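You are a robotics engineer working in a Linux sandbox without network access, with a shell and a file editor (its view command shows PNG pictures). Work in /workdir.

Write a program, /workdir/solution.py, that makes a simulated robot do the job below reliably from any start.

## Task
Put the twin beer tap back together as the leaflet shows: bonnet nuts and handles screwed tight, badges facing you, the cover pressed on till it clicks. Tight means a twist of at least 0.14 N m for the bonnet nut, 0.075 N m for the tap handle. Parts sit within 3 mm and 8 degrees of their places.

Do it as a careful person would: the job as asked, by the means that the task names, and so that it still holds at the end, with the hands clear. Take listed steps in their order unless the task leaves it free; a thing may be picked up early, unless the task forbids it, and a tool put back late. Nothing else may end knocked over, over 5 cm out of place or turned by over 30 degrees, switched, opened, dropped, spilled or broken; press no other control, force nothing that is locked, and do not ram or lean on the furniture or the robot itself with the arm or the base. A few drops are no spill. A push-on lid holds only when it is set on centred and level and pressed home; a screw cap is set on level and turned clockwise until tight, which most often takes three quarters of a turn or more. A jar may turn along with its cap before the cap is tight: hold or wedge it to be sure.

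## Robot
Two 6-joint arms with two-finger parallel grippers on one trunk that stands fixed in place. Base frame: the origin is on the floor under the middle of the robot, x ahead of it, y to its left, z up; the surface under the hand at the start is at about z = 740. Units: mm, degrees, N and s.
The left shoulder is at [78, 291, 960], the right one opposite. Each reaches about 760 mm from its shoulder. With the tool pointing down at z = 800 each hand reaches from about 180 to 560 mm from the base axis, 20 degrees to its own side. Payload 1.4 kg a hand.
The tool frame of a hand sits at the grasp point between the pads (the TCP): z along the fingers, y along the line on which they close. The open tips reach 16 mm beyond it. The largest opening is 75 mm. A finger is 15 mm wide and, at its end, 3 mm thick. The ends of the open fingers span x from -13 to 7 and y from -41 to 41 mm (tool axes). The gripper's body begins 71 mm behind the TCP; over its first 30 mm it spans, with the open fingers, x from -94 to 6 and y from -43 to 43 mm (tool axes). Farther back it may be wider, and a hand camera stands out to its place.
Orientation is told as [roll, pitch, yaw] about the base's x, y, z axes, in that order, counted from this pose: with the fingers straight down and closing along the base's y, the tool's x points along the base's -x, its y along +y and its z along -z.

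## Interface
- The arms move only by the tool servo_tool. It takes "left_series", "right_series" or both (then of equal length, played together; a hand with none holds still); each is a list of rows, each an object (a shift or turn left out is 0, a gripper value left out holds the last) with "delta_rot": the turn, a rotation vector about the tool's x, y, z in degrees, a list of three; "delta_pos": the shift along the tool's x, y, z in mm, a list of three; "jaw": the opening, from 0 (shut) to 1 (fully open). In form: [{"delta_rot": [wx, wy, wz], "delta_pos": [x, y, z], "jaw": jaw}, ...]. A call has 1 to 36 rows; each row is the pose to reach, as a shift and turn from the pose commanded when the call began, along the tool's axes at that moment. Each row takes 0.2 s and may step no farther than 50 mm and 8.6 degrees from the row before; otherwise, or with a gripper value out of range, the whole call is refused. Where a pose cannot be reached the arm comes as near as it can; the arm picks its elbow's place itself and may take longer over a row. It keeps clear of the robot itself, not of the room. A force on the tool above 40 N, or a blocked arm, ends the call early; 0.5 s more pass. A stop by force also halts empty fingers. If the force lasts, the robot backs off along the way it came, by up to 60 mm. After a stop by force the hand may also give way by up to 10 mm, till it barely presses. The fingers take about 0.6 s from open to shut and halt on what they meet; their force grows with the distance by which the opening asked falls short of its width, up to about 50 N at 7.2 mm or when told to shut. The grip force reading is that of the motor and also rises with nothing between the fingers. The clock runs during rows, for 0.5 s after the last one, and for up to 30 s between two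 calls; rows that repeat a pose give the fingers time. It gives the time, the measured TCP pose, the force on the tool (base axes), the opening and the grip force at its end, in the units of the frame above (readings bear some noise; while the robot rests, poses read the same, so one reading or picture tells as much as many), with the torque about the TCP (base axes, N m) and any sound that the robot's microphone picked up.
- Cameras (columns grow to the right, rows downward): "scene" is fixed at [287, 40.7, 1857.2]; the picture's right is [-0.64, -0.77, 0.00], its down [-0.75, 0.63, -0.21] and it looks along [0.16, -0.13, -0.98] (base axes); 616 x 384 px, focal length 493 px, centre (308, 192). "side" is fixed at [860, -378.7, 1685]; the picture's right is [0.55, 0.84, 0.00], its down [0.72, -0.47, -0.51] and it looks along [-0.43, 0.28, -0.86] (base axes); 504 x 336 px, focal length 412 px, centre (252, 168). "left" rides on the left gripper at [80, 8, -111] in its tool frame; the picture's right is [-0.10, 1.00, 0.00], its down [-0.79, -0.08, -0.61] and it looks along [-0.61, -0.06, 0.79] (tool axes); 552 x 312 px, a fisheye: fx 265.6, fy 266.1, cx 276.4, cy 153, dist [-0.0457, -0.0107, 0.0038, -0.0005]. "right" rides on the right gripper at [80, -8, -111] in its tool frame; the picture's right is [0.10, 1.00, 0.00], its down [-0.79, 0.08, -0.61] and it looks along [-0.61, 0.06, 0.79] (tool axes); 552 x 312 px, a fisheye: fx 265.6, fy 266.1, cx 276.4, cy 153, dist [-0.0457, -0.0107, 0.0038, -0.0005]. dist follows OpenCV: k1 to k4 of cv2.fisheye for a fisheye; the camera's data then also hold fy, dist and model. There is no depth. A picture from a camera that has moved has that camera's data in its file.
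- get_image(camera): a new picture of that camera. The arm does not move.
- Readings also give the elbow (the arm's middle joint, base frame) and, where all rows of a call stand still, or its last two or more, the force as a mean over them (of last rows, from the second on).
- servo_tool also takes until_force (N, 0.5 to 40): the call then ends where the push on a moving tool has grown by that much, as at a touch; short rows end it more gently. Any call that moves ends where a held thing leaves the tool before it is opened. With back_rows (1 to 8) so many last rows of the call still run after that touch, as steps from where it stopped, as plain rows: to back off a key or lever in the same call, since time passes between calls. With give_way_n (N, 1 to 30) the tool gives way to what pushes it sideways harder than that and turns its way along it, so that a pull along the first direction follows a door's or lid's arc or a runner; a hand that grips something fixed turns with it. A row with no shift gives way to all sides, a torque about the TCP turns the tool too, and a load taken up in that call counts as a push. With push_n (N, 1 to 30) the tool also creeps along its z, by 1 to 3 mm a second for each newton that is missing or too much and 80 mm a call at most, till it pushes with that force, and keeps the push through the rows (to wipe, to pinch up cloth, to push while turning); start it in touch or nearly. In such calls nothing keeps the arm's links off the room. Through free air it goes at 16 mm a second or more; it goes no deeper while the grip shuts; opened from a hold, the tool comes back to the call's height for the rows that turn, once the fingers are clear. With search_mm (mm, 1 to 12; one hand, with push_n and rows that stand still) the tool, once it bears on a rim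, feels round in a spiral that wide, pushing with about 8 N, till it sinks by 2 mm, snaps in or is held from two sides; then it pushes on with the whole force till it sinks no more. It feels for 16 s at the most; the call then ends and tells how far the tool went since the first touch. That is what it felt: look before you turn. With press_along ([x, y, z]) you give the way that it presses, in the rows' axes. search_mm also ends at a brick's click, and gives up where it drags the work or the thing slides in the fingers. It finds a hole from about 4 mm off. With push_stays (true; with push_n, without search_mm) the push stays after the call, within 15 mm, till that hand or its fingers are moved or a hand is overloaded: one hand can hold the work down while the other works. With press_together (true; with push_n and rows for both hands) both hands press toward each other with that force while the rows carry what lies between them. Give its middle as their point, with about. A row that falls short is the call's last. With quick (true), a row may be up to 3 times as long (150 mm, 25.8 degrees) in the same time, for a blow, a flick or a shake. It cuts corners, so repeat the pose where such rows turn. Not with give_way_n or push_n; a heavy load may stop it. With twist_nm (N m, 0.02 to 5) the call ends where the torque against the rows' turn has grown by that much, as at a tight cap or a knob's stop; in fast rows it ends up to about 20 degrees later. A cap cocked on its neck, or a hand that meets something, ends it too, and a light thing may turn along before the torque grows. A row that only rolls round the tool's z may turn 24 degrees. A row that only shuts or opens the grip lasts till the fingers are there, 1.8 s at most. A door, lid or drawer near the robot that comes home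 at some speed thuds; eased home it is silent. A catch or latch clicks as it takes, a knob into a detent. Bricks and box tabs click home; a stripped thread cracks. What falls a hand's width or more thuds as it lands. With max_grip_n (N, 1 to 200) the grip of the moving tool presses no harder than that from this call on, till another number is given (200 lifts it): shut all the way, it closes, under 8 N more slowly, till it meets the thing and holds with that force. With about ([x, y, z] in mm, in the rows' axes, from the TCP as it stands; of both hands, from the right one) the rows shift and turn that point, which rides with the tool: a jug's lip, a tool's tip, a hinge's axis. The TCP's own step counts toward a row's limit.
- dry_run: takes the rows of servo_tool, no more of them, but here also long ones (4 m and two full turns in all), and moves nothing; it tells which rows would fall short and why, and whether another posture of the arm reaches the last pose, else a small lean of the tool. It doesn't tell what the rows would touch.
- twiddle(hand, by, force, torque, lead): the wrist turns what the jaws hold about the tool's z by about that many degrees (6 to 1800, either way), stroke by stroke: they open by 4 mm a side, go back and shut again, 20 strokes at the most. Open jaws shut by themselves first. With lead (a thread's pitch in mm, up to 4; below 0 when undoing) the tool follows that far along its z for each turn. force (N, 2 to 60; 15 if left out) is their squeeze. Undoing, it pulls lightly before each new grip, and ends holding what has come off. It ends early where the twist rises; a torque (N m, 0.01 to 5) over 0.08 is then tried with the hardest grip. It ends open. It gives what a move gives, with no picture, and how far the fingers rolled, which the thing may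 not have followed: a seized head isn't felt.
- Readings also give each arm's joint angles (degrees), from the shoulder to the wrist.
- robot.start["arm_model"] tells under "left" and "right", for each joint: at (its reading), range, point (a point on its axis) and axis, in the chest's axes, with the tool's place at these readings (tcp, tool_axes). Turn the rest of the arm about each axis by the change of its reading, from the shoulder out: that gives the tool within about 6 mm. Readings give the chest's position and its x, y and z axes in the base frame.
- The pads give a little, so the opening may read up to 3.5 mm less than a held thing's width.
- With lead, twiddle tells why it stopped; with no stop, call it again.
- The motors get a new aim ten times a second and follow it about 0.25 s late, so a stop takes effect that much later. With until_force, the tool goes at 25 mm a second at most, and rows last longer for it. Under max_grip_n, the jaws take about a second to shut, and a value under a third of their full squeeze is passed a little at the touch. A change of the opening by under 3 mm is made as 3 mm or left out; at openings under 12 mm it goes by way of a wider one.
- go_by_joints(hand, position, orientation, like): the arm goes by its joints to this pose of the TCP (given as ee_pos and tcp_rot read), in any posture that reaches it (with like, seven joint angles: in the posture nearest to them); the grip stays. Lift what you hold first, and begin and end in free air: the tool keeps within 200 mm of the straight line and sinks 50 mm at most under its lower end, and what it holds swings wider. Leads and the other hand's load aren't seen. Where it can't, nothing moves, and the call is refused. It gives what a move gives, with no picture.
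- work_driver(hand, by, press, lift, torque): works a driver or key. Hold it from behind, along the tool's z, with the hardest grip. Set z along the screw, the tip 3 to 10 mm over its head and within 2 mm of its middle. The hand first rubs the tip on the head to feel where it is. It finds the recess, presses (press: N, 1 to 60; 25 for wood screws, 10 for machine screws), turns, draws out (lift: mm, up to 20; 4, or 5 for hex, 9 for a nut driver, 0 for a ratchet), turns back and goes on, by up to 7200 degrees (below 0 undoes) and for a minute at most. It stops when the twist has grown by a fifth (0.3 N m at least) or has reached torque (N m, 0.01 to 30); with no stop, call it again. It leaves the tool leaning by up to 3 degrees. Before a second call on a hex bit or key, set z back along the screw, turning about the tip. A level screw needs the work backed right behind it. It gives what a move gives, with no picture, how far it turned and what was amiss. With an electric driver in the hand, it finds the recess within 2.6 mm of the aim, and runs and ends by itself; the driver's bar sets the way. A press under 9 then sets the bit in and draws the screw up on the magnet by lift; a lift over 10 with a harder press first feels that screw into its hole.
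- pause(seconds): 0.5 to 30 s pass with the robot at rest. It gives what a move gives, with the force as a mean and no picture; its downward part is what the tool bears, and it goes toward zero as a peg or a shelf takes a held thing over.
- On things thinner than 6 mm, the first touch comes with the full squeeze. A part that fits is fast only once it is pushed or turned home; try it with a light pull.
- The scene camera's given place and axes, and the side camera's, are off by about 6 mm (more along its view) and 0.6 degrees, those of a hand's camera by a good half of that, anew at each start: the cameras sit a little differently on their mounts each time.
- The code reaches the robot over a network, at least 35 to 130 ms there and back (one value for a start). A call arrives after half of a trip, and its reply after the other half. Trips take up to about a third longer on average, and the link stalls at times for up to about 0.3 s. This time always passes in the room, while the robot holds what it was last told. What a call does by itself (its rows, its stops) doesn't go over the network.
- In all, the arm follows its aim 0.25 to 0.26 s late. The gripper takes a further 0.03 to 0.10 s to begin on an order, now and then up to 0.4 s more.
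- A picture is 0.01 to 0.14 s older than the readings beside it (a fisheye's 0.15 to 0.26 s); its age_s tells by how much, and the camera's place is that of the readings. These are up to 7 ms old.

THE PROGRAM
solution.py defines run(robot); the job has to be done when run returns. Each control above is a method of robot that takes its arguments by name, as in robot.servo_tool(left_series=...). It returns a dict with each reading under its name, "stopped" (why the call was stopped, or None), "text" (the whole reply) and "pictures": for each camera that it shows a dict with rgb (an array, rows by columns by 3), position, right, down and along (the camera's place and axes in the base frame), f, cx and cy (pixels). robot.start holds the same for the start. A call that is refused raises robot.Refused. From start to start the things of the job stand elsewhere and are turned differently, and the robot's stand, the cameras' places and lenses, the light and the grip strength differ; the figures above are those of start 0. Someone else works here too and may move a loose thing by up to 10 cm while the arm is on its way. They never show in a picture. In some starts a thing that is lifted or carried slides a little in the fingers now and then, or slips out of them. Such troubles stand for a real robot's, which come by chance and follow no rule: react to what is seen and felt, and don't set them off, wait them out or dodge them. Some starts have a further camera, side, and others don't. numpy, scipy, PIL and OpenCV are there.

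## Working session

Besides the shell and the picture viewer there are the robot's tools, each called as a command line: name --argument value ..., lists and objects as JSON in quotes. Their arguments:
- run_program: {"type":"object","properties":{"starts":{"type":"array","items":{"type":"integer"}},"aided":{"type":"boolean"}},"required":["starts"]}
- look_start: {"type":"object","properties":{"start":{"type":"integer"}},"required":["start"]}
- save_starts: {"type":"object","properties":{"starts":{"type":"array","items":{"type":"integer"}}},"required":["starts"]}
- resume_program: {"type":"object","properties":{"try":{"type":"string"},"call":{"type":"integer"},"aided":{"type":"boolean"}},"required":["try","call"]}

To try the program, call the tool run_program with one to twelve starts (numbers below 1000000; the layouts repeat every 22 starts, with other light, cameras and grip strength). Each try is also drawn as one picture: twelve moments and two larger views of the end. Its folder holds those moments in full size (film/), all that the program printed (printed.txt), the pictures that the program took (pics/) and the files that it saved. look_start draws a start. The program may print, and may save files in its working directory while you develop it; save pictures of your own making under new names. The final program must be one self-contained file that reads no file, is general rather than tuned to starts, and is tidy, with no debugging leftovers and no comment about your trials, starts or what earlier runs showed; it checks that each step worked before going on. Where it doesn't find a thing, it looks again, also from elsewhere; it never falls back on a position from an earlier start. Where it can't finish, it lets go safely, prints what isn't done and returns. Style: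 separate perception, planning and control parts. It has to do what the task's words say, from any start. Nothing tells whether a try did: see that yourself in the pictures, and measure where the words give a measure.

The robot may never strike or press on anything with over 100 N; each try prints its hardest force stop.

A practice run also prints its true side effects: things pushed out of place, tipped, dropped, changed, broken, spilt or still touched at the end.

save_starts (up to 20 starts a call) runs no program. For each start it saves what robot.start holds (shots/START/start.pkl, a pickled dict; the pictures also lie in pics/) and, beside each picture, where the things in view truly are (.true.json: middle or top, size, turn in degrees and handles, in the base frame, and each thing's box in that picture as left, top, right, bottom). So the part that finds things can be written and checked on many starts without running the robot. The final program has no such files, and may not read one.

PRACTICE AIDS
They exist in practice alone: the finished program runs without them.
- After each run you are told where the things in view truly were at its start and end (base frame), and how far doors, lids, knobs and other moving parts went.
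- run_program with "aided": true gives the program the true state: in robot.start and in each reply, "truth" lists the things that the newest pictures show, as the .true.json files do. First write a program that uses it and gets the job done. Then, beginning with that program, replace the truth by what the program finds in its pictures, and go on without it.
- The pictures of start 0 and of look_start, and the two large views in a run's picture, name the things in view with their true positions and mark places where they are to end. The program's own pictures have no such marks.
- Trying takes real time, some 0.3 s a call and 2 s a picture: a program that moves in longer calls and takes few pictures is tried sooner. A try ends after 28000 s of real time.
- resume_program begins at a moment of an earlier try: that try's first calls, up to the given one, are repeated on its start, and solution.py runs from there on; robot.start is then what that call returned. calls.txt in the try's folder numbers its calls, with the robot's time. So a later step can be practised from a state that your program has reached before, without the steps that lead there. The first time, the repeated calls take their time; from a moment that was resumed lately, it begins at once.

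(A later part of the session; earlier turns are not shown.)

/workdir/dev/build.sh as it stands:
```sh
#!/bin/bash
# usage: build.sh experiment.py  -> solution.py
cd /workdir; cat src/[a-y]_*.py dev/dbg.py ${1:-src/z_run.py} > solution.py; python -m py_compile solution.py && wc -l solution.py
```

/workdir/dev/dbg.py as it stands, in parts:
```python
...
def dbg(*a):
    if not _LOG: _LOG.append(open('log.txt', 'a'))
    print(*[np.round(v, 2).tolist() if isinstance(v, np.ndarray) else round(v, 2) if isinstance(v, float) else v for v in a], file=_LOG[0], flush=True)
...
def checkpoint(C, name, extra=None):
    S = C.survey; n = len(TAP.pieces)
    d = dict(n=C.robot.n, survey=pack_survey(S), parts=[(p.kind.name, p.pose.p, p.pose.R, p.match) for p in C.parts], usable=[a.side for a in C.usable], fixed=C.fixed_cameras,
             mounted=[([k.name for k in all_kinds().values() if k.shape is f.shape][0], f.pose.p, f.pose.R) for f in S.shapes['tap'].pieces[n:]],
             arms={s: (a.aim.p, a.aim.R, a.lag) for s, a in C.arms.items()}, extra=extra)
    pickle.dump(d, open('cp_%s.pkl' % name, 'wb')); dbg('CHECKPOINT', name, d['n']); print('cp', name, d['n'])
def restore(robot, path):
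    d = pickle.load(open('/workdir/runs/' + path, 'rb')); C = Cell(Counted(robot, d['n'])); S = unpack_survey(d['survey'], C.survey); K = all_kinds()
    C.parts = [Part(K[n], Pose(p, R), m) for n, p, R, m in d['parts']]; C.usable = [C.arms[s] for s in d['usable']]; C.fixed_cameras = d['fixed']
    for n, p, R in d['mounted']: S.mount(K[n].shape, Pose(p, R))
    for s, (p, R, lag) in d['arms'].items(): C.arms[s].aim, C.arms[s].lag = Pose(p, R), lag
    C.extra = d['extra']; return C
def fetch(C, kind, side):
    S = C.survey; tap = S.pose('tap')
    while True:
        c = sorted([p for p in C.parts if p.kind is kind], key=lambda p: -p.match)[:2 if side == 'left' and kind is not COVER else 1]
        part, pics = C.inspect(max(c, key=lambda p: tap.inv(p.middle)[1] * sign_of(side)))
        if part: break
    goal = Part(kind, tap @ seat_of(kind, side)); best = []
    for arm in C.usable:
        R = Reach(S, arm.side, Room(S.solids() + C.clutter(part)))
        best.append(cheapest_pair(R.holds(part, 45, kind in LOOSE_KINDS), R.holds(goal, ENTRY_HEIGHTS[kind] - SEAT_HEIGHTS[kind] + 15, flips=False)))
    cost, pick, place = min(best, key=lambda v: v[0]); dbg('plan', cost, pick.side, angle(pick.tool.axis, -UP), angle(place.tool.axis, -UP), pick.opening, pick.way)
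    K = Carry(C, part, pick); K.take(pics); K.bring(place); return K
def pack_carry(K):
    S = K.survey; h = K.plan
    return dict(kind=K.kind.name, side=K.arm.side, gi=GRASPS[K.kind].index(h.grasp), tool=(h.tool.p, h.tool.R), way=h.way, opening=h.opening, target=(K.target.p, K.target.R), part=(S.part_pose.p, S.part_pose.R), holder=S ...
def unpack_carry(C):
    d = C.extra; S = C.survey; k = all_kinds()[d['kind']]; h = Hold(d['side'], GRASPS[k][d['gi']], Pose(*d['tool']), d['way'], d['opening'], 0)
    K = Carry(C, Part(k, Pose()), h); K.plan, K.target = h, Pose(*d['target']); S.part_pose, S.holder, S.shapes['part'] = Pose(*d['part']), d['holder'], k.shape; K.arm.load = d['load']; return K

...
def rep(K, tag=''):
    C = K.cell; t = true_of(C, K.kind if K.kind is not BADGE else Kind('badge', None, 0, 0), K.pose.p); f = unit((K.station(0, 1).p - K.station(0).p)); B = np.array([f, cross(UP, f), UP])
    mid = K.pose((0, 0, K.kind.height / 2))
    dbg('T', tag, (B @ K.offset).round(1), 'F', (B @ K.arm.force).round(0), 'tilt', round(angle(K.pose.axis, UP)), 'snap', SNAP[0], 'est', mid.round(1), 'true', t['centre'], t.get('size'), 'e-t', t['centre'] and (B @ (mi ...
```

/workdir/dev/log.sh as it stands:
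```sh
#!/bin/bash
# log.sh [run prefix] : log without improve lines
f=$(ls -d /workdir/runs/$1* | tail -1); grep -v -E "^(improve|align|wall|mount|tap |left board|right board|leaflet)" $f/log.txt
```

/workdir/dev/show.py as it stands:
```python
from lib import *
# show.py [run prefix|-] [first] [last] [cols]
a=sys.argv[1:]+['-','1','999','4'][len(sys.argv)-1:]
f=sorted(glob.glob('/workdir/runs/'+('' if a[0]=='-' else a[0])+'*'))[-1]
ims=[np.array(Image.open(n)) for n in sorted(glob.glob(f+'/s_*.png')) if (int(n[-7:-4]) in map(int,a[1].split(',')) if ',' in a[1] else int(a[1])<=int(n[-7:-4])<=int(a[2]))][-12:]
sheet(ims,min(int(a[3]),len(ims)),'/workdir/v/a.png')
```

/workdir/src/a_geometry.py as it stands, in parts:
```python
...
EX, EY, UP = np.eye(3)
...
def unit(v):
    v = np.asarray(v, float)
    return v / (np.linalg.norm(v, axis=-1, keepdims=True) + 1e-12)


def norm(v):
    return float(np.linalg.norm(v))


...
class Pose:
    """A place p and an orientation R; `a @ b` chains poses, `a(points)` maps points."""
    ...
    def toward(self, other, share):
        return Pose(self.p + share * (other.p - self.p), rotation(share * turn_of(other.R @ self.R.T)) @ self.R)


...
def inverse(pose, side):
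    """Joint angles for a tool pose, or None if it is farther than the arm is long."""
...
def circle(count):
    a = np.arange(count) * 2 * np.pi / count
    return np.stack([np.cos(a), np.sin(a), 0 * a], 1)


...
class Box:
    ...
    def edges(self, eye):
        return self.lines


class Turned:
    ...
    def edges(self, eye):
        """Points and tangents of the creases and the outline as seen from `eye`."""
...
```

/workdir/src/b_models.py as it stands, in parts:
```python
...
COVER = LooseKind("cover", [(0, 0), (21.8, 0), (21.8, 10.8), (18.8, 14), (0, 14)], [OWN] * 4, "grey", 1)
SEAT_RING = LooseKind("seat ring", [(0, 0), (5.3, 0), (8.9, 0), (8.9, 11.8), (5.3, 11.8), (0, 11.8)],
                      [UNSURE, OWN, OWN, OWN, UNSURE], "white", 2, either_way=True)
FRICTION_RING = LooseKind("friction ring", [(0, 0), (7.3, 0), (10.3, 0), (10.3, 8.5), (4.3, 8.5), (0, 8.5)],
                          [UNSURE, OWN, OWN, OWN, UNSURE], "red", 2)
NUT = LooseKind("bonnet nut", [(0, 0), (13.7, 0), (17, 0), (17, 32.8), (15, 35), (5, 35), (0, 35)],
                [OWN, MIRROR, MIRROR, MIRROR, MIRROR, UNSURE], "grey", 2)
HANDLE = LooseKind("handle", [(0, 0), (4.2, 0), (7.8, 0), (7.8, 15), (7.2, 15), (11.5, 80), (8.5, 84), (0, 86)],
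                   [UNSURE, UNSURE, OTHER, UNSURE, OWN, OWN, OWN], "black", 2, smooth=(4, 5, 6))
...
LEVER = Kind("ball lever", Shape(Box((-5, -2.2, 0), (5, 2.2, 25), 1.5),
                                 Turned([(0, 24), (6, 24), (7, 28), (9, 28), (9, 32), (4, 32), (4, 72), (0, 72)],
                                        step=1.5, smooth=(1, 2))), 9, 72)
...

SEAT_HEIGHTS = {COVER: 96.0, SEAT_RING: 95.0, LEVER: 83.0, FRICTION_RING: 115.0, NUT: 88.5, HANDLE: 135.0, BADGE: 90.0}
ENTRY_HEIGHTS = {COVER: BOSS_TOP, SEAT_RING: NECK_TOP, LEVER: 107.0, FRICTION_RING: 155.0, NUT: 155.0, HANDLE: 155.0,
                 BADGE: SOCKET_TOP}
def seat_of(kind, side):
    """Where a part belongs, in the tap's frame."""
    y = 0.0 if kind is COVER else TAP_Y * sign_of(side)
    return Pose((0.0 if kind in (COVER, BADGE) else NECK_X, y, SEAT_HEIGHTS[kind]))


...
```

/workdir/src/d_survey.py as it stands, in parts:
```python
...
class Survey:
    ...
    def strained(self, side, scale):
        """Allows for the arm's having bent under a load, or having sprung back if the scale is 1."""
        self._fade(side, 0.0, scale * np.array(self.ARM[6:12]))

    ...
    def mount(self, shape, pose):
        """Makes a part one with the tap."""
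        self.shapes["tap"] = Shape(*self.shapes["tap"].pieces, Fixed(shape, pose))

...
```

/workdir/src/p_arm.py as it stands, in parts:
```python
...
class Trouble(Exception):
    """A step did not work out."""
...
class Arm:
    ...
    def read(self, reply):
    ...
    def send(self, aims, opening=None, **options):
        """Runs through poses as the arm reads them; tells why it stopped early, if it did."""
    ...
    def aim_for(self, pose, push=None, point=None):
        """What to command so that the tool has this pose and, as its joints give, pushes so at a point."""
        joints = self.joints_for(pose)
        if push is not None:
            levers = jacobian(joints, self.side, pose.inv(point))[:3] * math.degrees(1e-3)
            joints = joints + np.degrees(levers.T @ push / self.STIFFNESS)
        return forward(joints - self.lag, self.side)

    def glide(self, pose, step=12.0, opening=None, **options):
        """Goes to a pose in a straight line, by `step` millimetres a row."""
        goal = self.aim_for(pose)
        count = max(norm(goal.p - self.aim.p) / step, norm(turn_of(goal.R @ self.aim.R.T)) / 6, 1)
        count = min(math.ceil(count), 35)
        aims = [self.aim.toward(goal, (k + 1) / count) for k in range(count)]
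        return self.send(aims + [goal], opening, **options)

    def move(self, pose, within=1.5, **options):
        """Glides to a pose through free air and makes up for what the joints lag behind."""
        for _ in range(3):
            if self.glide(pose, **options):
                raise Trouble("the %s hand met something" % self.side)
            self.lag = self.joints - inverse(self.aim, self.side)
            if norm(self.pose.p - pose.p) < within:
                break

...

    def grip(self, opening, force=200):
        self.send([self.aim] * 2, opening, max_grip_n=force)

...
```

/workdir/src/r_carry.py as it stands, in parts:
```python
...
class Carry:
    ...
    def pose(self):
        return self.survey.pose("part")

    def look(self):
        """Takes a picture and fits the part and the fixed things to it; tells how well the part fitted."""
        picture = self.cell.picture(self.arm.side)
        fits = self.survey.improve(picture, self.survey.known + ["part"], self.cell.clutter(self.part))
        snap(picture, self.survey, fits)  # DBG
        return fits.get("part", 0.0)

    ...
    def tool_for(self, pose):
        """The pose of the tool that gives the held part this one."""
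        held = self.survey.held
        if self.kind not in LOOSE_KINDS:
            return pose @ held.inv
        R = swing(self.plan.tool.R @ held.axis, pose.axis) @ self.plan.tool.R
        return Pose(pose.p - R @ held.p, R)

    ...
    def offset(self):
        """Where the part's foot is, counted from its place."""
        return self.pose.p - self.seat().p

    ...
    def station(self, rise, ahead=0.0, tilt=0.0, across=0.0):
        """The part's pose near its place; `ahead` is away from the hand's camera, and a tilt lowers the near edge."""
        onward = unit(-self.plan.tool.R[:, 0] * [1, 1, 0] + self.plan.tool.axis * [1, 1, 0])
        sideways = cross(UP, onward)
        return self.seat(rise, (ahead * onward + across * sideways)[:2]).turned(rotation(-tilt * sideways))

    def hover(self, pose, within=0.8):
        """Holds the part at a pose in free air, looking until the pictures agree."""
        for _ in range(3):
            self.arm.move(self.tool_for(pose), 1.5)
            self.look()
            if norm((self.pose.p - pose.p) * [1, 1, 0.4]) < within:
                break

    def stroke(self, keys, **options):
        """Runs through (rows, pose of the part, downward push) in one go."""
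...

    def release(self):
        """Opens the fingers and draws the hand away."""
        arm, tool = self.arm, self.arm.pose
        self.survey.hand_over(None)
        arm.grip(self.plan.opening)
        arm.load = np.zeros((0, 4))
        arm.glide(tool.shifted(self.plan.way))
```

```bash
cd /workdir; dev/log.sh | sed -n '/CHECKPOINT b/,$p' | grep -v ^snap| cut -c1-330; cd dev; python show.py - 1 99 4
```

```text
CHECKPOINT b 63
  send l 2 to [520.8, -1.3, 864.0] err [-0.3, 0.5, -3.5] [0.0, 0.6, -0.1] F [5.7, -3.2, -0.5] T [-0.06, 0.03, 0.05] w 42.7 51.0  
  send l 2 to [520.8, -1.9, 866.6] err [-1.4, 0.9, -4.3] [0.1, 0.7, 0.1] F [1.1, 0.2, -2.3] T [-0.03, 0.1, -0.01] w 42.7 51.2  
  send l 2 to [524.1, -3.6, 870.9] err [0.8, -0.4, -0.9] [-0.0, 0.3, 0.2] F [-3.5, 2.6, -1.6] T [-0.04, 0.0, 0.0] w 42.7 50.7  
  send l 2 to [519.9, -1.4, 865.4] err [-1.1, 0.4, -3.1] [0.2, 0.5, 0.2] F [5.9, -3.0, -0.6] T [0.02, 0.05, 0.01] w 42.7 51.4  
  send l 2 to [522.7, -3.4, 869.1] err [-0.3, -0.8, -1.5] [0.1, 0.2, 0.2] F [-3.0, 1.9, -0.6] T [-0.06, -0.02, 0.0] w 42.7 50.7  
  send l 2 to [520.8, -1.5, 865.9] err [-1.3, -0.0, -3.1] [0.2, 0.2, 0.3] F [5.2, -2.9, 0.3] T [0.0, 0.07, 0.03] w 42.7 50.9  
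  send l 2 to [521.9, -2.3, 868.3] err [-1.3, -0.1, -2.3] [0.2, 0.1, 0.3] F [-0.4, 0.1, -1.7] T [-0.01, -0.01, 0.04] w 42.7 51.2  
T hover [-2.0, -0.3, 12.2] F [-0.0, -0.0, -2.0] tilt 5 snap 7 est [528.4, -6.3, 855.2] true [530.0, -9.0, 855.0] [44.0, 44.0, 14.0] e-t [-2.8, 1.6, 0.2] size -0.003
  send l 16 to [525.0, -2.0, 856.5] err [3.9, -1.6, 4.2] [-0.5, -1.5, 0.2] F [3.3, -2.8, 5.8] T [0.1, 0.1, 0.03] w 42.7 50.5  
T on [-0.7, -0.1, 1.0] F [4.0, -1.0, 6.0] tilt 0 snap 8 est [530.1, -7.1, 844.0] true [532.0, -10.0, 844.0] [44.0, 44.0, 14.0] e-t [-3.1, 1.5, 0.0] size -0.003
  send l 2 to [519.8, -1.3, 852.3] err [-0.7, 1.0, -0.8] [0.3, -0.1, 0.1] F [4.5, -2.6, 0.3] T [0.02, -0.03, -0.02] w 57.6 0.1 {'max_grip_n': 200} 
  send l 4 to [523.9, -3.4, 878.8] err [-1.5, 0.2, -2.4] [0.2, 0.2, 0.2] F [-4.5, 1.9, -1.9] T [-0.02, -0.05, 0.04] w 57.6 0.1  
T released [-0.9, -0.1, 1.1] F [-5.0, -1.0, -2.0] tilt 0 snap 9 est [529.9, -7.1, 844.1] true [532.0, -10.0, 844.0] [44.0, 44.0, 14.0] e-t [-3.3, 1.5, 0.1] size -0.004
CHECKPOINT c 78
['stopped', 'text', 'time', 'left_ee_pos', 'left_tcp_rot', 'left_ft_force', 'left_ft_torque', 'left_grip_width', 'left_finger_force', 'left_joint angles', 'left_elbow', 'right_ee_pos', 'right_tcp_rot', 'right_ft_force', 'right_ft_torque', 'right_grip_width', 'right_finger_force', 'right_joint angles', 'right_elbow', "left joints
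left_ee_pos: [524.4, -5.5, 881.3]
left_tcp_rot: [-2.2, -30.3, -28.6]
left_ft_force: [-4.5, 1.9, -1.9]
left_ft_torque: [-0.02, -0.05, 0.04]
left_grip_width: 57.6
left_finger_force: 0.1
left_joint angles: [33.1, 49.5, 0.0, 58.9, 41.2, 90.1, 3.8]
left_elbow: [244.9, 178.9, 1131.1]
right_ee_pos: [239.3, -290.0, 1010.3]
right_tcp_rot: [0.4, -0.1, 0.2]
right_ft_force: [1.0, -0.2, -0.2]
right_ft_torque: [0.04, -0.01, 0.02]
right_grip_width: 74.8
right_finger_force: 0.1
right_joint angles: [2.3, -10.3, 0.0, 107.0, 83.2, 89.6, 2.1]
right_elbow: [33.0, -301.1, 1220.2]
left joints allow a turn about the tool's z of: [120.0, -110.0]
chest position: [-0.1, 0.1, 959.9]
chest axes: [[1.0, 0.0, 0.0], [0.0, 1.0, 0.0], [0.0, 0.0, 1.0]]
  send l 2 to [522.8, -3.8, 877.5] err [-2.0, -0.0, -2.5] [0.3, 0.1, 0.1] F [5.1, -3.2, 0.4] T [0.03, 0.01, -0.03] w 0.0 36.1 {'max_grip_n': 200} 
  send l 2 to [525.0, -3.2, 875.3] err [-0.6, 0.3, 0.4] [0.5, -0.1, -0.0] F [3.2, -2.5, 1.4] T [0.04, 0.06, -0.01] w 0.0 36.2  
  send l 2 to [524.7, -2.9, 872.3] err [-0.4, 1.1, 0.1] [0.5, -0.0, -0.3] F [2.1, -1.7, 1.6] T [0.08, 0.02, -0.01] w 0.0 35.4  
  send l 2 to [524.4, -4.2, 868.6] err [-0.4, 0.6, 0.1] [0.2, -0.1, -0.5] F [3.5, -1.9, 1.4] T [0.02, 0.05, -0.01] w 0.0 35.7  
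  send l 4 to [524.9, -4.3, 867.0] err [0.1, 0.0, 3.5] [-0.3, -0.4, -0.4] F [3.7, -1.6, 6.2] T [0.05, 0.08, -0.04] w 0.0 36.1  
  send l 3 to [525.2, -3.8, 865.7] err [5.7, -3.2, 7.9] [-0.9, -1.4, -0.3] F [-0.3, -0.2, 7.1] T [0.02, 0.02, -0.08] w 0.0 35.4  
T 4 [-1.0, -0.1, 1.2] F [-0.0, -0.0, 7.0] tilt 0 snap 11 est [529.8, -7.0, 844.2] true [532.0, -10.0, 844.0] [44.0, 44.0, 14.0] e-t [-3.4, 1.5, 0.2] size -0.004
tip [1.12, 0.05, 2.88]
  send l 3 to [524.9, -3.7, 866.2] err [10.8, -6.7, 14.8] [-1.9, -2.7, -0.3] F [0.2, -0.8, 14.0] T [0.06, 0.08, 0.03] w 0.0 35.2  
T 8 [-1.1, -0.1, 1.2] F [1.0, -1.0, 14.0] tilt 0 snap 12 est [529.8, -7.0, 844.2] true [532.0, -10.0, 844.0] [44.0, 44.0, 14.0] e-t [-3.4, 1.5, 0.2] size -0.004
tip [1.16, 0.07, 2.62]
  send l 3 to [525.0, -3.3, 865.1] err [16.4, -10.1, 19.8] [-2.8, -4.1, -0.2] F [-3.9, 2.5, 14.4] T [-0.01, -0.06, 0.03] w 0.0 35.7  heard: snap
T 12 [-1.1, -0.1, 1.1] F [-5.0, 0.0, 14.0] tilt 0 snap 13 est [529.8, -7.0, 844.1] true [532.0, -10.0, 843.0] [44.0, 44.0, 14.0] e-t [-3.4, 1.5, 1.1] size -0.004
tip [0.82, 0.32, 1.89]
  send l 3 to [525.0, -2.6, 864.9] err [21.9, -13.2, 25.5] [-3.7, -5.4, -0.1] F [-4.1, 2.8, 19.8] T [0.0, -0.07, 0.03] w 0.0 35.6  
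T 16 [-1.1, -0.1, 1.0] F [-5.0, 0.0, 20.0] tilt 0 snap 14 est [529.8, -7.0, 844.0] true [532.0, -10.0, 843.0] [44.0, 44.0, 14.0] e-t [-3.4, 1.5, 1.0] size -0.005
tip [0.82, 0.28, 1.79]
  send l 3 to [523.1, -2.4, 863.5] err [25.5, -16.7, 29.5] [-4.4, -6.5, -0.2] F [-1.8, 0.6, 24.0] T [0.06, -0.02, 0.0] w 0.0 35.3  
T 20 [-1.1, -0.1, 0.9] F [-2.0, -0.0, 24.0] tilt 0 snap 15 est [529.8, -7.0, 843.9] true [532.0, -10.0, 843.0] [44.0, 44.0, 14.0] e-t [-3.4, 1.5, 0.9] size -0.006
tip [0.81, 0.26, 1.7]
  send l 3 to [523.0, -2.8, 859.7] err [32.1, -21.8, 32.0] [-5.6, -8.3, -0.2] F [-0.1, 0.6, 26.6] T [0.0, -0.06, 0.0] w 0.0 36.1  
T 25 [-1.0, -0.1, 0.9] F [-0.0, 0.0, 27.0] tilt 0 snap 16 est [529.8, -7.1, 843.9] true [532.0, -10.0, 843.0] [44.0, 44.0, 14.0] e-t [-3.4, 1.5, 0.9] size -0.006
tip [0.77, 0.32, 1.76]
  send l 3 to [524.2, -3.7, 863.9] err [39.4, -26.9, 41.3] [-6.8, -10.4, -0.2] F [-0.2, 0.4, 35.8] T [-0.02, -0.12, 0.04] w 0.0 36.0  
T 30 [-1.0, -0.1, 0.8] F [-0.0, 0.0, 36.0] tilt 0 snap 17 est [529.9, -7.1, 843.8] true [532.0, -10.0, 843.0] [44.0, 44.0, 14.0] e-t [-3.3, 1.5, 0.8] size -0.006
tip [0.81, 0.28, 1.67]
  send l 3 to [537.0, -10.1, 879.7] err [59.6, -38.3, 62.8] [-10.1, -15.7, 0.1] F [-2.2, 1.2, 9.4] T [0.02, -0.08, 0.04] w 0.4 2.1  stops so far: 1, the hardest at 47 N / stopped in row 2 (left hand): the force on the tool passed its limit at 47 N (the readings are from after the stop); the commanded pose is now the measured one
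T 35 [-1.0, -0.1, 0.7] F [-3.0, -0.0, 9.0] tilt 0 snap 18 est [529.9, -7.1, 843.7] true [532.0, -10.0, 843.0] [44.0, 44.0, 14.0] e-t [-3.3, 1.5, 0.7] size -0.006
tip [8.28, -4.6, 2.19]
  send l 4 to [513.7, 3.2, 879.9] err [-10.7, 6.6, -14.8] [2.0, 3.4, -0.1] F [-2.1, 2.5, -1.6] T [-0.02, -0.05, 0.03] w 0.0 0.1  stops so far: 1, the hardest at 47 N
T end [-1.2, -0.1, 0.8] F [-3.0, 1.0, -2.0] tilt 0 snap 19 est [529.8, -7.0, 843.8] true [532.0, -10.0, 843.0] [44.0, 44.0, 14.0] e-t [-3.4, 1.5, 0.8] size -0.008
CHECKPOINT d 102
```

```bash
cd /workdir
python - <<'E'
s=open('src/p_arm.py').read()
a=s.index('    def move(');b=s.index('    def grip')
s=s[:a]+'''    def move(self, pose, within=2.0, **options):
        """Glides to a pose through free air and makes up for what the joints lag behind."""
        for _ in range(3):
            if self.glide(pose, **options):
                raise Trouble("the %s hand met something" % self.side)
            miss = norm(self.pose.p - pose.p)
            self.lag += (self.joints - inverse(self.aim, self.side) - self.lag) * (1.0 if miss > 5 else 0.5)
            if miss < within:
                break

'''+s[b:]
open('src/p_arm.py','w').write(s)
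s=open('src/r_carry.py').read()
s=s.replace("within=0.8):","within=1.2):").replace("self.arm.move(self.tool_for(pose), 1.5)","self.arm.move(self.tool_for(pose))")
open('src/r_carry.py','w').write(s)
E
cat > dev/x3.py <<'E'
def run(robot):
    C=restore(robot,'033_start3/cp_d.pkl');S=C.survey
    K=fetch(C,SEAT_RING,'left');a=K.arm;rep(K,'brought');checkpoint(C,'e',pack_carry(K))
    for u,v in((0,0),(0,0),(0,1.5),(0,-1.5),(2,0),(-2,0),(0,2.5),(0,0)):
        K.hover(K.station(9,2.5+u,10,v));rep(K,('hover',u,v))
        K.stroke([(4,K.station(3,2.5+u,10,v),2),(6,K.station(2,-2+u,10,v),3),(5,K.station(0,-1+u,0,v),3),(3,K.station(0,u,0,v),3)]);K.look();rep(K,'in')
        a.glide(K.tool_for(K.station(9)))
E
dev/build.sh dev/x3.py
```

```text
1975 solution.py
```

resume_program --try "033_start3" --call 102 --aided true

```text
start 3: the program ran to its end; ended at 246 s after 96 calls; force stops 1, the hardest at 47 N; side effects: tap seat0 is still touched; picture: runs/034_start3/film.png
truly, at the start (base frame, mm): seat ring middle [608.0, 162.0, 746.0], turned 105.0 degrees; ball lever middle [498.0, 267.0, 788.0], turned -91.0 degrees; friction ring middle [347.0, 169.0, 744.0], turned 82.0 degrees; beer badge middle [496.0, 192.0, 783.0], turned -91.0 degrees; seat ring middle [327.0, 22.0, 746.0], turned 138.0 degrees; ball lever middle [417.0, -335.0, 788.0], turned -115.0 degrees; friction ring middle [586.0, -77.0, 744.0], turned 100.0 degrees; water badge middle [450.0, -267.0, 783.0], turned -115.0 degrees; bonnet nut middle [365.0, 105.0, 757.0], turned 31.0 degrees; tap handle middle [303.0, 207.0, 751.0], turned -25.0 degrees; bonnet nut middle [407.0, -107.0, 757.0], turned -2.0 degrees; tap handle middle [301.0, -265.0, 756.0], turned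 -140.0 degrees; manifold cover middle [262.0, -84.0, 747.0], turned -165.0 degrees; parts board middle [458.0, 267.0, 759.0], turned -91.0 degrees; parts board middle [381.0, -317.0, 759.0], turned -115.0 degrees
truly, at the end (base frame, mm): seat ring middle [455.0, 60.0, 845.0], turned 66.0 degrees; ball lever middle [498.0, 267.0, 788.0], turned -91.0 degrees; friction ring middle [347.0, 169.0, 744.0], turned 82.0 degrees; beer badge middle [496.0, 192.0, 783.0], turned -91.0 degrees; seat ring middle [327.0, 22.0, 746.0], turned 138.0 degrees; ball lever middle [417.0, -335.0, 788.0], turned -115.0 degrees; friction ring middle [586.0, -77.0, 744.0], turned 100.0 degrees; water badge middle [450.0, -267.0, 783.0], turned -115.0 degrees; bonnet nut middle [365.0, 105.0, 757.0], turned 31.0 degrees; tap handle middle [303.0, 207.0, 751.0], turned -25.0 degrees; bonnet nut middle [407.0, -107.0, 757.0], turned -2.0 degrees; tap handle middle [301.0, -265.0, 756.0], turned -140.0 degrees; manifold cover middle [532.0, -10.0, 843.0], turned -116.0 degrees; parts board middle [458.0, 267.0, 759.0], turned -91.0 degrees; parts board middle [381.0, -317.0, 759.0], turned -115.0 degrees; leaflet middle [797.0, -82.0, 873.0], turned -88.0 degrees
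cp e 122
```

```bash
cd /workdir; dev/log.sh | grep -E "^T|CHECK|plan|Error"| cut -c1-330
```

```text
plan 1.09 left 20.43 20.0 31.8 [0.0, 0.0, 45.0]
T brought [-13.5, 3.6, 11.9] F [-3.0, 0.0, 0.0] tilt 6 snap 4 est [446.2, 72.1, 852.7] true [447.0, 70.0, 853.0] [18.0, 18.0, 12.0] e-t [-1.7, 1.4, -0.3] size -0.004
CHECKPOINT e 122
T ('hover', 0, 0) [2.7, -0.9, 10.2] F [-0.0, 0.0, 0.0] tilt 10 snap 7 est [456.6, 60.9, 851.0] true [457.0, 59.0, 852.0] [18.0, 18.0, 12.0] e-t [-1.3, 1.5, -1.0] size -0.009
T in [0.1, -0.1, 2.4] F [-3.0, -1.0, 11.0] tilt 1 snap 8 est [455.6, 62.4, 843.3] true [456.0, 60.0, 844.0] [18.0, 18.0, 12.0] e-t [-1.6, 1.9, -0.7] size -0.009
T ('hover', 0, 0) [4.1, 0.7, 9.2] F [3.0, 1.0, -0.0] tilt 10 snap 11 est [458.6, 61.6, 850.0] true [459.0, 60.0, 851.0] [18.0, 18.0, 12.0] e-t [-1.2, 1.2, -1.0] size -0.011
T in [-1.7, -0.0, 2.6] F [-3.0, 1.0, 10.0] tilt 0 snap 12 est [454.1, 63.3, 843.5] true [454.0, 61.0, 844.0] [18.0, 18.0, 12.0] e-t [-1.1, 2.1, -0.5] size -0.011
T ('hover', 0, 1.5) [2.9, 0.5, 10.0] F [4.0, -1.0, -1.0] tilt 10 snap 15 est [457.5, 62.1, 850.8] true [458.0, 60.0, 852.0] [18.0, 18.0, 12.0] e-t [-1.5, 1.5, -1.2] size -0.012
T in [-0.0, 2.1, 2.4] F [-7.0, -1.0, 8.0] tilt 0 snap 16 est [456.6, 64.4, 843.3] true [457.0, 63.0, 844.0] [18.0, 18.0, 12.0] e-t [-1.0, 1.0, -0.7] size -0.012
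T ('hover', 0, -1.5) [2.1, -1.7, 8.7] F [0.0, 1.0, -3.0] tilt 10 snap 18 est [455.7, 60.5, 849.5] true [456.0, 59.0, 850.0] [18.0, 18.0, 12.0] e-t [-1.1, 1.2, -0.5] size -0.013
T in [-0.3, -1.7, 2.4] F [-6.0, 0.0, 10.0] tilt 0 snap 19 est [454.4, 61.2, 843.3] true [455.0, 59.0, 844.0] [18.0, 18.0, 12.0] e-t [-1.6, 1.6, -0.7] size -0.013
T ('hover', 2, 0) [4.9, -0.5, 8.7] F [4.0, -0.0, -0.0] tilt 10 snap 22 est [458.7, 60.2, 849.6] true [459.0, 58.0, 850.0] [18.0, 18.0, 12.0] e-t [-1.3, 1.7, -0.4] size -0.014
T in [0.8, 2.4, 2.3] F [-6.0, -1.0, 9.0] tilt 0 snap 23 est [457.5, 64.2, 843.2] true [458.0, 62.0, 844.0] [18.0, 18.0, 12.0] e-t [-1.5, 1.7, -0.8] size -0.014
T ('hover', -2, 0) [0.1, 1.4, 8.9] F [-0.0, 1.0, -2.0] tilt 10 snap 26 est [455.5, 64.2, 849.7] true [456.0, 62.0, 850.0] [18.0, 18.0, 12.0] e-t [-1.5, 1.6, -0.3] size -0.014
T in [-1.7, -0.3, 2.3] F [-6.0, 0.0, 8.0] tilt 1 snap 27 est [454.0, 63.1, 843.2] true [454.0, 61.0, 844.0] [18.0, 18.0, 12.0] e-t [-1.1, 1.8, -0.8] size -0.014
T ('hover', 0, 2.5) [2.1, 2.1, 9.0] F [5.0, 0.0, 0.0] tilt 10 snap 30 est [457.6, 63.8, 849.8] true [458.0, 62.0, 851.0] [18.0, 18.0, 12.0] e-t [-1.2, 1.4, -1.2] size -0.014
T in [0.1, 2.5, 2.3] F [-5.0, -1.0, 6.0] tilt 1 snap 31 est [456.9, 64.7, 843.2] true [457.0, 63.0, 844.0] [18.0, 18.0, 12.0] e-t [-0.9, 1.4, -0.8] size -0.015
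T ('hover', 0, 0) [3.7, -0.1, 10.3] F [3.0, 1.0, -1.0] tilt 10 snap 34 est [457.9, 61.1, 851.1] true [458.0, 59.0, 852.0] [18.0, 18.0, 12.0] e-t [-1.1, 1.8, -0.9] size -0.015
T in [0.6, -0.8, 2.2] F [-3.0, 1.0, 11.0] tilt 1 snap 35 est [455.7, 61.5, 843.1] true [456.0, 60.0, 844.0] [18.0, 18.0, 12.0] e-t [-1.0, 1.2, -0.9] size -0.015
```

```bash
cd /workdir; cat > dev/x3.py <<'E'
def run(robot):
    C=restore(robot,'034_start3/cp_e.pkl');S=C.survey;K=unpack_carry(C);a=K.arm
    for tilt,amp,pull,push in((8,3,-4,2),(8,3,-8,2),(4,3,-4,2)):
      for u,v in((0,0),(0,1.2),(0,-1.2),(1,0)):
        K.hover(K.station(8,2+u,tilt,v),2);o=K.offset
        keys=[(3,K.station(3,2+u,tilt,v),push)]
        for k in range(10):keys.append((2,K.station(3-.15*k,u+2+(pull-2)*min(1,(k+1)/7),tilt,v+amp*(-1)**k),push))
        K.stroke(keys);K.look();rep(K,('half',tilt,amp,pull,u,v))
        keys=[(2,K.station(1.5-.3*k,u+pull*(1-k/6),tilt*(1-k/5),v+amp*(1-k/6)*(-1)**k),push) for k in range(6)]+[(2,K.station(0,u,0,v),push)]
        K.stroke(keys);K.look();rep(K,'   in')
        a.glide(K.tool_for(K.station(9)))
E
dev/build.sh dev/x3.py
```

```text
1979 solution.py
```

resume_program --try "034_start3" --call 122 --aided true

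```text
start 3: the program ran to its end; ended at 324 s after 102 calls; force stops 0; side effects: tap seat0 is still touched; picture: runs/035_start3/film.png
truly, at the start (base frame, mm): seat ring middle [608.0, 162.0, 746.0], turned 105.0 degrees; ball lever middle [498.0, 267.0, 788.0], turned -91.0 degrees; friction ring middle [347.0, 169.0, 744.0], turned 82.0 degrees; beer badge middle [496.0, 192.0, 783.0], turned -91.0 degrees; seat ring middle [327.0, 22.0, 746.0], turned 138.0 degrees; ball lever middle [417.0, -335.0, 788.0], turned -115.0 degrees; friction ring middle [586.0, -77.0, 744.0], turned 100.0 degrees; water badge middle [450.0, -267.0, 783.0], turned -115.0 degrees; bonnet nut middle [365.0, 105.0, 757.0], turned 31.0 degrees; tap handle middle [303.0, 207.0, 751.0], turned -25.0 degrees; bonnet nut middle [407.0, -107.0, 757.0], turned -2.0 degrees; tap handle middle [301.0, -265.0, 756.0], turned -140.0 degrees; manifold cover middle [262.0, -84.0, 747.0], turned -165.0 degrees; parts board middle [458.0, 267.0, 759.0], turned -91.0 degrees; parts board middle [381.0, -317.0, 759.0], turned -115.0 degrees
truly, at the end (base frame, mm): seat ring middle [457.0, 60.0, 850.0], turned 67.0 degrees; ball lever middle [498.0, 267.0, 788.0], turned -91.0 degrees; friction ring middle [347.0, 169.0, 744.0], turned 82.0 degrees; beer badge middle [496.0, 192.0, 783.0], turned -91.0 degrees; seat ring middle [327.0, 22.0, 746.0], turned 138.0 degrees; ball lever middle [417.0, -335.0, 788.0], turned -115.0 degrees; friction ring middle [586.0, -77.0, 744.0], turned 100.0 degrees; water badge middle [450.0, -267.0, 783.0], turned -115.0 degrees; bonnet nut middle [365.0, 105.0, 757.0], turned 31.0 degrees; tap handle middle [303.0, 207.0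, 751.0], turned -25.0 degrees; bonnet nut middle [407.0, -107.0, 757.0], turned -2.0 degrees; tap handle middle [301.0, -265.0, 756.0], turned -140.0 degrees; manifold cover middle [532.0, -10.0, 843.0], turned -116.0 degrees; parts board middle [458.0, 267.0, 759.0], turned -91.0 degrees; parts board middle [381.0, -317.0, 759.0], turned -115.0 degrees; leaflet middle [797.0, -82.0, 873.0], turned -88.0 degrees
```

```bash
cd /workdir; dev/log.sh | grep -E "^T|CHECK|plan|Error"| sed 's/est.*true//; s/\[18.*//' | cut -c1-330
```

```text
T ('half', 8, 3, -4, 0, 0) [0.3, 0.2, 2.2] F [1.0, 1.0, -0.0] tilt 9 snap 3  [456.0, 61.0, 844.0] 
T    in [0.4, -0.0, -1.3] F [-5.0, -1.0, 3.0] tilt 1 snap 4  [456.0, 60.0, 841.0] 
T ('half', 8, 3, -4, 0, 1.2) [-3.7, -0.4, 4.1] F [1.0, 1.0, 1.0] tilt 9 snap 7  [452.0, 62.0, 845.0] 
T    in [-3.3, -0.6, 2.3] F [-7.0, 0.0, 8.0] tilt 0 snap 8  [453.0, 62.0, 844.0] 
T ('half', 8, 3, -4, 0, -1.2) [-1.0, -1.0, 4.0] F [2.0, 1.0, 4.0] tilt 9 snap 11  [454.0, 61.0, 846.0] 
T    in [-0.6, -1.1, 2.4] F [-7.0, -0.0, 10.0] tilt 0 snap 12  [455.0, 60.0, 844.0] 
T ('half', 8, 3, -4, 1, 0) [0.4, 0.1, 2.4] F [2.0, -0.0, -1.0] tilt 9 snap 14  [456.0, 61.0, 844.0] 
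T    in [0.6, -0.2, -1.5] F [-5.0, -0.0, 2.0] tilt 0 snap 15  [456.0, 60.0, 840.0] 
T ('half', 8, 3, -8, 0, 0) [-5.5, 0.8, 3.5] F [2.0, 1.0, 1.0] tilt 9 snap 17  [451.0, 65.0, 845.0] 
T    in [-6.1, 0.6, 2.2] F [-7.0, 1.0, 8.0] tilt 1 snap 18  [451.0, 64.0, 844.0] 
T ('half', 8, 3, -8, 0, 1.2) [-5.7, 1.2, 3.4] F [-0.0, 0.0, 1.0] tilt 9 snap 20  [451.0, 65.0, 845.0] 
T    in [-6.4, 1.2, 2.2] F [-8.0, -0.0, 9.0] tilt 1 snap 21  [451.0, 65.0, 844.0] 
T ('half', 8, 3, -8, 0, -1.2) [-4.5, -0.7, 3.9] F [4.0, 2.0, 1.0] tilt 9 snap 23  [451.0, 63.0, 845.0] 
T    in [-5.0, -1.1, 2.3] F [-3.0, 0.0, 10.0] tilt 1 snap 24  [451.0, 62.0, 844.0] 
T ('half', 8, 3, -8, 1, 0) [-8.8, 0.9, 2.5] F [-2.0, 1.0, 3.0] tilt 8 snap 26  [448.0, 66.0, 844.0] 
T    in [-5.8, 0.1, 2.2] F [-9.0, 1.0, 11.0] tilt 1 snap 27  [451.0, 64.0, 844.0] 
T ('half', 4, 3, -4, 0, 0) [-2.8, -0.9, 3.0] F [-3.0, 1.0, -0.0] tilt 5 snap 29  [452.0, 62.0, 845.0] 
T    in [-4.1, -1.9, 2.2] F [-6.0, 1.0, 5.0] tilt 1 snap 30  [451.0, 61.0, 844.0] 
T ('half', 4, 3, -4, 0, 1.2) [-4.5, 1.8, 2.9] F [-1.0, 1.0, 0.0] tilt 4 snap 32  [452.0, 65.0, 845.0] 
T    in [-3.3, 0.7, 2.2] F [-2.0, 0.0, 8.0] tilt 0 snap 33  [453.0, 63.0, 844.0] 
T ('half', 4, 3, -4, 0, -1.2) [-3.0, -3.3, 3.1] F [1.0, 0.0, 2.0] tilt 4 snap 36  [451.0, 60.0, 845.0] 
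T    in [-2.4, -3.3, 2.4] F [-6.0, 1.0, 6.0] tilt 0 snap 37  [452.0, 59.0, 844.0] 
T ('half', 4, 3, -4, 1, 0) [-3.2, 2.5, 3.0] F [5.0, 1.0, 3.0] tilt 4 snap 40  [454.0, 65.0, 845.0] 
T    in [-1.5, -0.2, 2.2] F [-6.0, -0.0, 3.0] tilt 0 snap 41  [454.0, 61.0, 844.0] 
```

```bash
cd /workdir; cat > dev/x3.py <<'E'
def run(robot):
    C=restore(robot,'034_start3/cp_e.pkl');S=C.survey;K=unpack_carry(C);a=K.arm
    f=unit(K.station(0,1).p-K.station(0).p)
    def stroke(keys):
        aims=[a.aim]
        for rows,pose,push in keys:
            start,goal=aims[-1],a.aim_for(K.tool_for(pose),push,pose.p)
            aims+=[start.toward(goal,(k+1)/rows) for k in range(rows)]
        a.send(aims[1:]);S.strained(a.side,2)
    for mode in 'FB':
      for u,v in((0,0),(0,1.2),(0,-1.2),(1,0),(-1,0),(0,2),(0,-2)):
        s=1 if mode=='F' else -1;tilt=-8*s;amp=3
        K.hover(K.station(8,u-2.5*s,tilt,v),2);o=K.offset
        keys=[(4,K.station(0,u-2.5*s,tilt,v),0*UP)]
        for k in range(8):
            w=min(1,(k+1)/6)
            keys.append((2,K.station(-w,u+s*(-2.5+5*w),tilt,v+amp*(-1)**k),0*UP if s>0 else -3*w*UP))
        stroke(keys);K.look();rep(K,('half',mode,u,v))
        keys=[(2,K.station(-1,u+s*2.5*(1-k/6),tilt*(1-k/5),v+amp*(1-k/6)*(-1)**k),0*UP if s>0 else -3*UP) for k in range(6)]+[(2,K.station(-1,u,0,v),-2*UP)]
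        stroke(keys);K.look();rep(K,'   in')
        a.glide(K.tool_for(K.station(9)))
E
dev/build.sh dev/x3.py
```

```text
1989 solution.py
```

resume_program --try "034_start3" --call 122 --aided true

```text
start 3: the program ran to its end; ended at 340 s after 111 calls; force stops 0; side effects: tap seat0 is still touched; picture: runs/036_start3/film.png
truly, at the start (base frame, mm): seat ring middle [608.0, 162.0, 746.0], turned 105.0 degrees; ball lever middle [498.0, 267.0, 788.0], turned -91.0 degrees; friction ring middle [347.0, 169.0, 744.0], turned 82.0 degrees; beer badge middle [496.0, 192.0, 783.0], turned -91.0 degrees; seat ring middle [327.0, 22.0, 746.0], turned 138.0 degrees; ball lever middle [417.0, -335.0, 788.0], turned -115.0 degrees; friction ring middle [586.0, -77.0, 744.0], turned 100.0 degrees; water badge middle [450.0, -267.0, 783.0], turned -115.0 degrees; bonnet nut middle [365.0, 105.0, 757.0], turned 31.0 degrees; tap handle middle [303.0, 207.0, 751.0], turned -25.0 degrees; bonnet nut middle [407.0, -107.0, 757.0], turned -2.0 degrees; tap handle middle [301.0, -265.0, 756.0], turned -140.0 degrees; manifold cover middle [262.0, -84.0, 747.0], turned -165.0 degrees; parts board middle [458.0, 267.0, 759.0], turned -91.0 degrees; parts board middle [381.0, -317.0, 759.0], turned -115.0 degrees
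truly, at the end (base frame, mm): seat ring middle [457.0, 59.0, 847.0], turned 67.0 degrees; ball lever middle [498.0, 267.0, 788.0], turned -91.0 degrees; friction ring middle [347.0, 169.0, 744.0], turned 82.0 degrees; beer badge middle [496.0, 192.0, 783.0], turned -91.0 degrees; seat ring middle [327.0, 22.0, 746.0], turned 138.0 degrees; ball lever middle [417.0, -335.0, 788.0], turned -115.0 degrees; friction ring middle [586.0, -77.0, 744.0], turned 100.0 degrees; water badge middle [450.0, -267.0, 783.0], turned -115.0 degrees; bonnet nut middle [365.0, 105.0, 757.0], turned 31.0 degrees; tap handle middle [303.0, 207.0, 751.0], turned -25.0 degrees; bonnet nut middle [407.0, -107.0, 757.0], turned -2.0 degrees; tap handle middle [301.0, -265.0, 756.0], turned -140.0 degrees; manifold cover middle [532.0, -10.0, 843.0], turned -116.0 degrees; parts board middle [458.0, 267.0, 759.0], turned -91.0 degrees; parts board middle [381.0, -317.0, 759.0], turned -115.0 degrees; leaflet middle [797.0, -82.0, 873.0], turned -88.0 degrees
```

```bash
cd /workdir; dev/log.sh | grep -E "^T|CHECK|plan|Error"| sed 's/est.*true//; s/\[18.*//' | cut -c1-330
```

```text
T ('half', 'F', 0, 0) [0.7, -0.6, 1.7] F [-2.0, 1.0, 2.0] tilt 8 snap 3  [457.0, 59.0, 843.0] 
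T    in [-0.2, -0.0, -0.7] F [6.0, -0.0, -0.0] tilt 1 snap 4  [456.0, 60.0, 841.0] 
T ('half', 'F', 0, 1.2) [-2.1, 1.5, 2.5] F [-7.0, 1.0, 2.0] tilt 9 snap 6  [456.0, 62.0, 844.0] 
T    in [-1.4, 1.2, 3.1] F [2.0, 1.0, 6.0] tilt 0 snap 7  [456.0, 62.0, 845.0] 
T ('half', 'F', 0, -1.2) [-2.4, -1.1, 2.4] F [-3.0, 1.0, 6.0] tilt 9 snap 9  [454.0, 60.0, 844.0] 
T    in [-1.7, -1.4, 3.0] F [-4.0, 1.0, 6.0] tilt 0 snap 10  [454.0, 60.0, 845.0] 
T ('half', 'F', 1, 0) [-0.4, 1.0, 2.3] F [-5.0, 1.0, 6.0] tilt 9 snap 13  [457.0, 61.0, 844.0] 
T    in [0.2, 0.9, 2.6] F [-1.0, 0.0, 8.0] tilt 0 snap 14  [457.0, 61.0, 844.0] 
T ('half', 'F', -1, 0) [-4.1, -0.2, 2.0] F [-3.0, 2.0, 8.0] tilt 9 snap 16  [453.0, 62.0, 844.0] 
T    in [-3.4, -0.4, 2.5] F [2.0, 0.0, 10.0] tilt 0 snap 17  [453.0, 62.0, 844.0] 
T ('half', 'F', 0, 2) [-3.3, 2.0, 2.6] F [-2.0, 0.0, 8.0] tilt 9 snap 19  [455.0, 63.0, 844.0] 
T    in [-2.4, 1.7, 2.6] F [-6.0, 1.0, 7.0] tilt 0 snap 20  [455.0, 63.0, 844.0] 
T ('half', 'F', 0, -2) [-1.1, -3.1, 2.7] F [1.0, 1.0, 5.0] tilt 9 snap 23  [454.0, 58.0, 844.0] 
T    in [-0.9, -3.1, 2.7] F [-1.0, -1.0, 4.0] tilt 0 snap 24  [454.0, 58.0, 845.0] 
T ('half', 'B', 0, 0) [0.5, -0.0, 0.5] F [3.0, 2.0, -1.0] tilt 9 snap 26  [456.0, 61.0, 842.0] 
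T    in [0.2, -0.0, -1.1] F [3.0, -0.0, 6.0] tilt 1 snap 27  [456.0, 60.0, 841.0] 
T ('half', 'B', 0, 1.2) [0.6, 0.3, 0.3] F [5.0, 0.0, -0.0] tilt 9 snap 29  [456.0, 61.0, 842.0] 
T    in [0.1, -0.0, -0.9] F [-6.0, 0.0, 3.0] tilt 0 snap 30  [456.0, 61.0, 841.0] 
T ('half', 'B', 0, -1.2) [0.5, -0.3, 1.5] F [-4.0, 1.0, 0.0] tilt 9 snap 32  [455.0, 60.0, 843.0] 
T    in [0.4, -0.4, -1.2] F [-2.0, -1.0, 3.0] tilt 1 snap 33  [456.0, 60.0, 841.0] 
T ('half', 'B', 1, 0) [0.8, -0.0, 0.0] F [-2.0, 1.0, 1.0] tilt 9 snap 35  [456.0, 61.0, 842.0] 
T    in [0.3, -0.1, -1.1] F [-5.0, -0.0, 4.0] tilt 0 snap 36  [456.0, 60.0, 841.0] 
T ('half', 'B', -1, 0) [0.7, -0.0, 1.0] F [4.0, 1.0, -2.0] tilt 9 snap 38  [456.0, 61.0, 842.0] 
T    in [0.3, -0.2, -1.1] F [-7.0, 1.0, 1.0] tilt 1 snap 39  [456.0, 60.0, 841.0] 
T ('half', 'B', 0, 2) [1.8, 1.1, 2.8] F [-5.0, 1.0, 4.0] tilt 9 snap 41  [457.0, 61.0, 844.0] 
T    in [0.3, 0.2, -1.0] F [-6.0, 0.0, 5.0] tilt 0 snap 42  [456.0, 61.0, 841.0] 
T ('half', 'B', 0, -2) [0.7, -0.1, 0.6] F [1.0, 2.0, 1.0] tilt 9 snap 44  [456.0, 61.0, 842.0] 
T    in [0.4, -0.4, -1.2] F [-5.0, -0.0, 0.0] tilt 1 snap 45  [456.0, 60.0, 841.0] 
```

```bash
cd /workdir
python - <<'E'
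s=open('src/b_models.py').read()
s=s.replace("SEAT_RING: 95.0, LEVER: 83.0, FRICTION_RING: 115.0","SEAT_RING: 94.3, LEVER: 82.0, FRICTION_RING: 114.0").replace("LEVER: 107.0, FRICTION_RING: 155.0, NUT: 155.0, HANDLE: 155.0","LEVER: 106.2, FRICTION_RING: 154.0, NUT: 154.0, HANDLE: 154.0")
open('src/b_models.py','w').write(s)
s=open('src/r_carry.py').read()
s=s.replace('''    def release(self):''','''    def drag_in(self, entry, tilt=8.0, lead=2.5, sway=3.0):
        """Sets the part down tilted and a little too far, and drags it back, swaying, till its low edge is caught."""
        self.hover(self.station(entry + 5, lead, tilt), 2.0)
        keys = [(4, self.station(entry - 3, lead, tilt), 0.0)]
        for k, share in enumerate(np.minimum(np.arange(1, 9) / 6, 1)):
            keys.append((2, self.station(entry - 3 - share, lead * (1 - 2 * share), tilt, sway * (-1) ** k), 3 * share))
        for k, share in enumerate(np.linspace(1, 0, 7)):
            keys.append((2, self.station(entry - 4, -lead * share, tilt * max(0, 1.2 * share - 0.2), sway * share * (-1) ** k), 3.0))
        self.stroke(keys)

    def work_down(self, rise, sway=2.0, rows=24):
        """Lowers the part to this height while circling, so that it finds its way past edges."""
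        start, keys = self.offset[2], []
        for k in range(1, rows + 1):
            ahead, across, _ = circle(6)[k % 6] * sway * min(1.0, (rows - k) / 6)
            keys.append((1, self.station(start + (rise - start) * min(1.0, 1.5 * k / rows), ahead, 0, across), 2.0))
        self.stroke(keys)

    def release(self):''')
open('src/r_carry.py','w').write(s)
s=open('dev/dbg.py').read()
s=s.replace("""        c = sorted([p for p in C.parts if p.kind is kind], key=lambda p: -p.match)[:2 if side == 'left' and kind is not COVER else 1]""","""        c = sorted([p for p in C.parts if p.kind is kind], key=lambda p: -p.match)[:2 if side == 'left' and kind is not COVER else 1]""")
open('dev/dbg.py','w').write(s)
E
cat > dev/x3.py <<'E'
def run(robot):
    C=restore(robot,'034_start3/cp_e.pkl');S=C.survey;K=unpack_carry(C);a=K.arm;K.target=seat_of(SEAT_RING,'left')@Pose(R=K.target.R)
    K.drag_in(3.7);K.look();rep(K,'in');K.release();K.look();rep(K,'free');S.mount(SEAT_RING.shape,K.target);checkpoint(C,'f')
    K=fetch(C,LEVER,'left');a=K.arm;rep(K,'brought');checkpoint(C,'g',pack_carry(K))
    K.drag_in(24.2);K.look();rep(K,'in')
    for r in(10,4,-2,-6):
        K.work_down(r);K.look();rep(K,r)
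    K.release();K.look();rep(K,'free');checkpoint(C,'h',pack_carry(K))
E
dev/build.sh dev/x3.py
```

```text
1994 solution.py
```

resume_program --try "034_start3" --call 122 --aided true

```text
start 3: the program ran to its end; ended at 239 s after 50 calls; force stops 0; side effects: none; picture: runs/037_start3/film.png
truly, at the start (base frame, mm): seat ring middle [608.0, 162.0, 746.0], turned 105.0 degrees; ball lever middle [498.0, 267.0, 788.0], turned -91.0 degrees; friction ring middle [347.0, 169.0, 744.0], turned 82.0 degrees; beer badge middle [496.0, 192.0, 783.0], turned -91.0 degrees; seat ring middle [327.0, 22.0, 746.0], turned 138.0 degrees; ball lever middle [417.0, -335.0, 788.0], turned -115.0 degrees; friction ring middle [586.0, -77.0, 744.0], turned 100.0 degrees; water badge middle [450.0, -267.0, 783.0], turned -115.0 degrees; bonnet nut middle [365.0, 105.0, 757.0], turned 31.0 degrees; tap handle middle [303.0, 207.0, 751.0], turned -25.0 degrees; bonnet nut middle [407.0, -107.0, 757.0], turned -2.0 degrees; tap handle middle [301.0, -265.0, 756.0], turned -140.0 degrees; manifold cover middle [262.0, -84.0, 747.0], turned -165.0 degrees; parts board middle [458.0, 267.0, 759.0], turned -91.0 degrees; parts board middle [381.0, -317.0, 759.0], turned -115.0 degrees
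truly, at the end (base frame, mm): seat ring middle [457.0, 61.0, 839.0], turned 60.0 degrees; ball lever middle [457.0, 60.0, 855.0], turned -89.0 degrees; friction ring middle [347.0, 169.0, 744.0], turned 82.0 degrees; beer badge middle [496.0, 191.0, 783.0], turned -91.0 degrees; seat ring middle [327.0, 22.0, 746.0], turned 138.0 degrees; ball lever middle [417.0, -335.0, 788.0], turned -115.0 degrees; friction ring middle [586.0, -77.0, 744.0], turned 100.0 degrees; water badge middle [450.0, -267.0, 783.0], turned -115.0 degrees; bonnet nut middle [365.0, 105.0, 757.0], turned 31.0 degrees; tap handle middle [303.0, 207.0, 751.0], turned -25.0 degrees; bonnet nut middle [407.0, -107.0, 757.0], turned -2.0 degrees; tap handle middle [301.0, -265.0, 756.0], turned -140.0 degrees; manifold cover middle [532.0, -10.0, 843.0], turned -116.0 degrees; parts board middle [458.0, 267.0, 759.0], turned -91.0 degrees; parts board middle [381.0, -317.0, 759.0], turned -115.0 degrees; leaflet middle [797.0, -82.0, 873.0], turned -88.0 degrees
cp f 135
cp g 155
cp h 172
```

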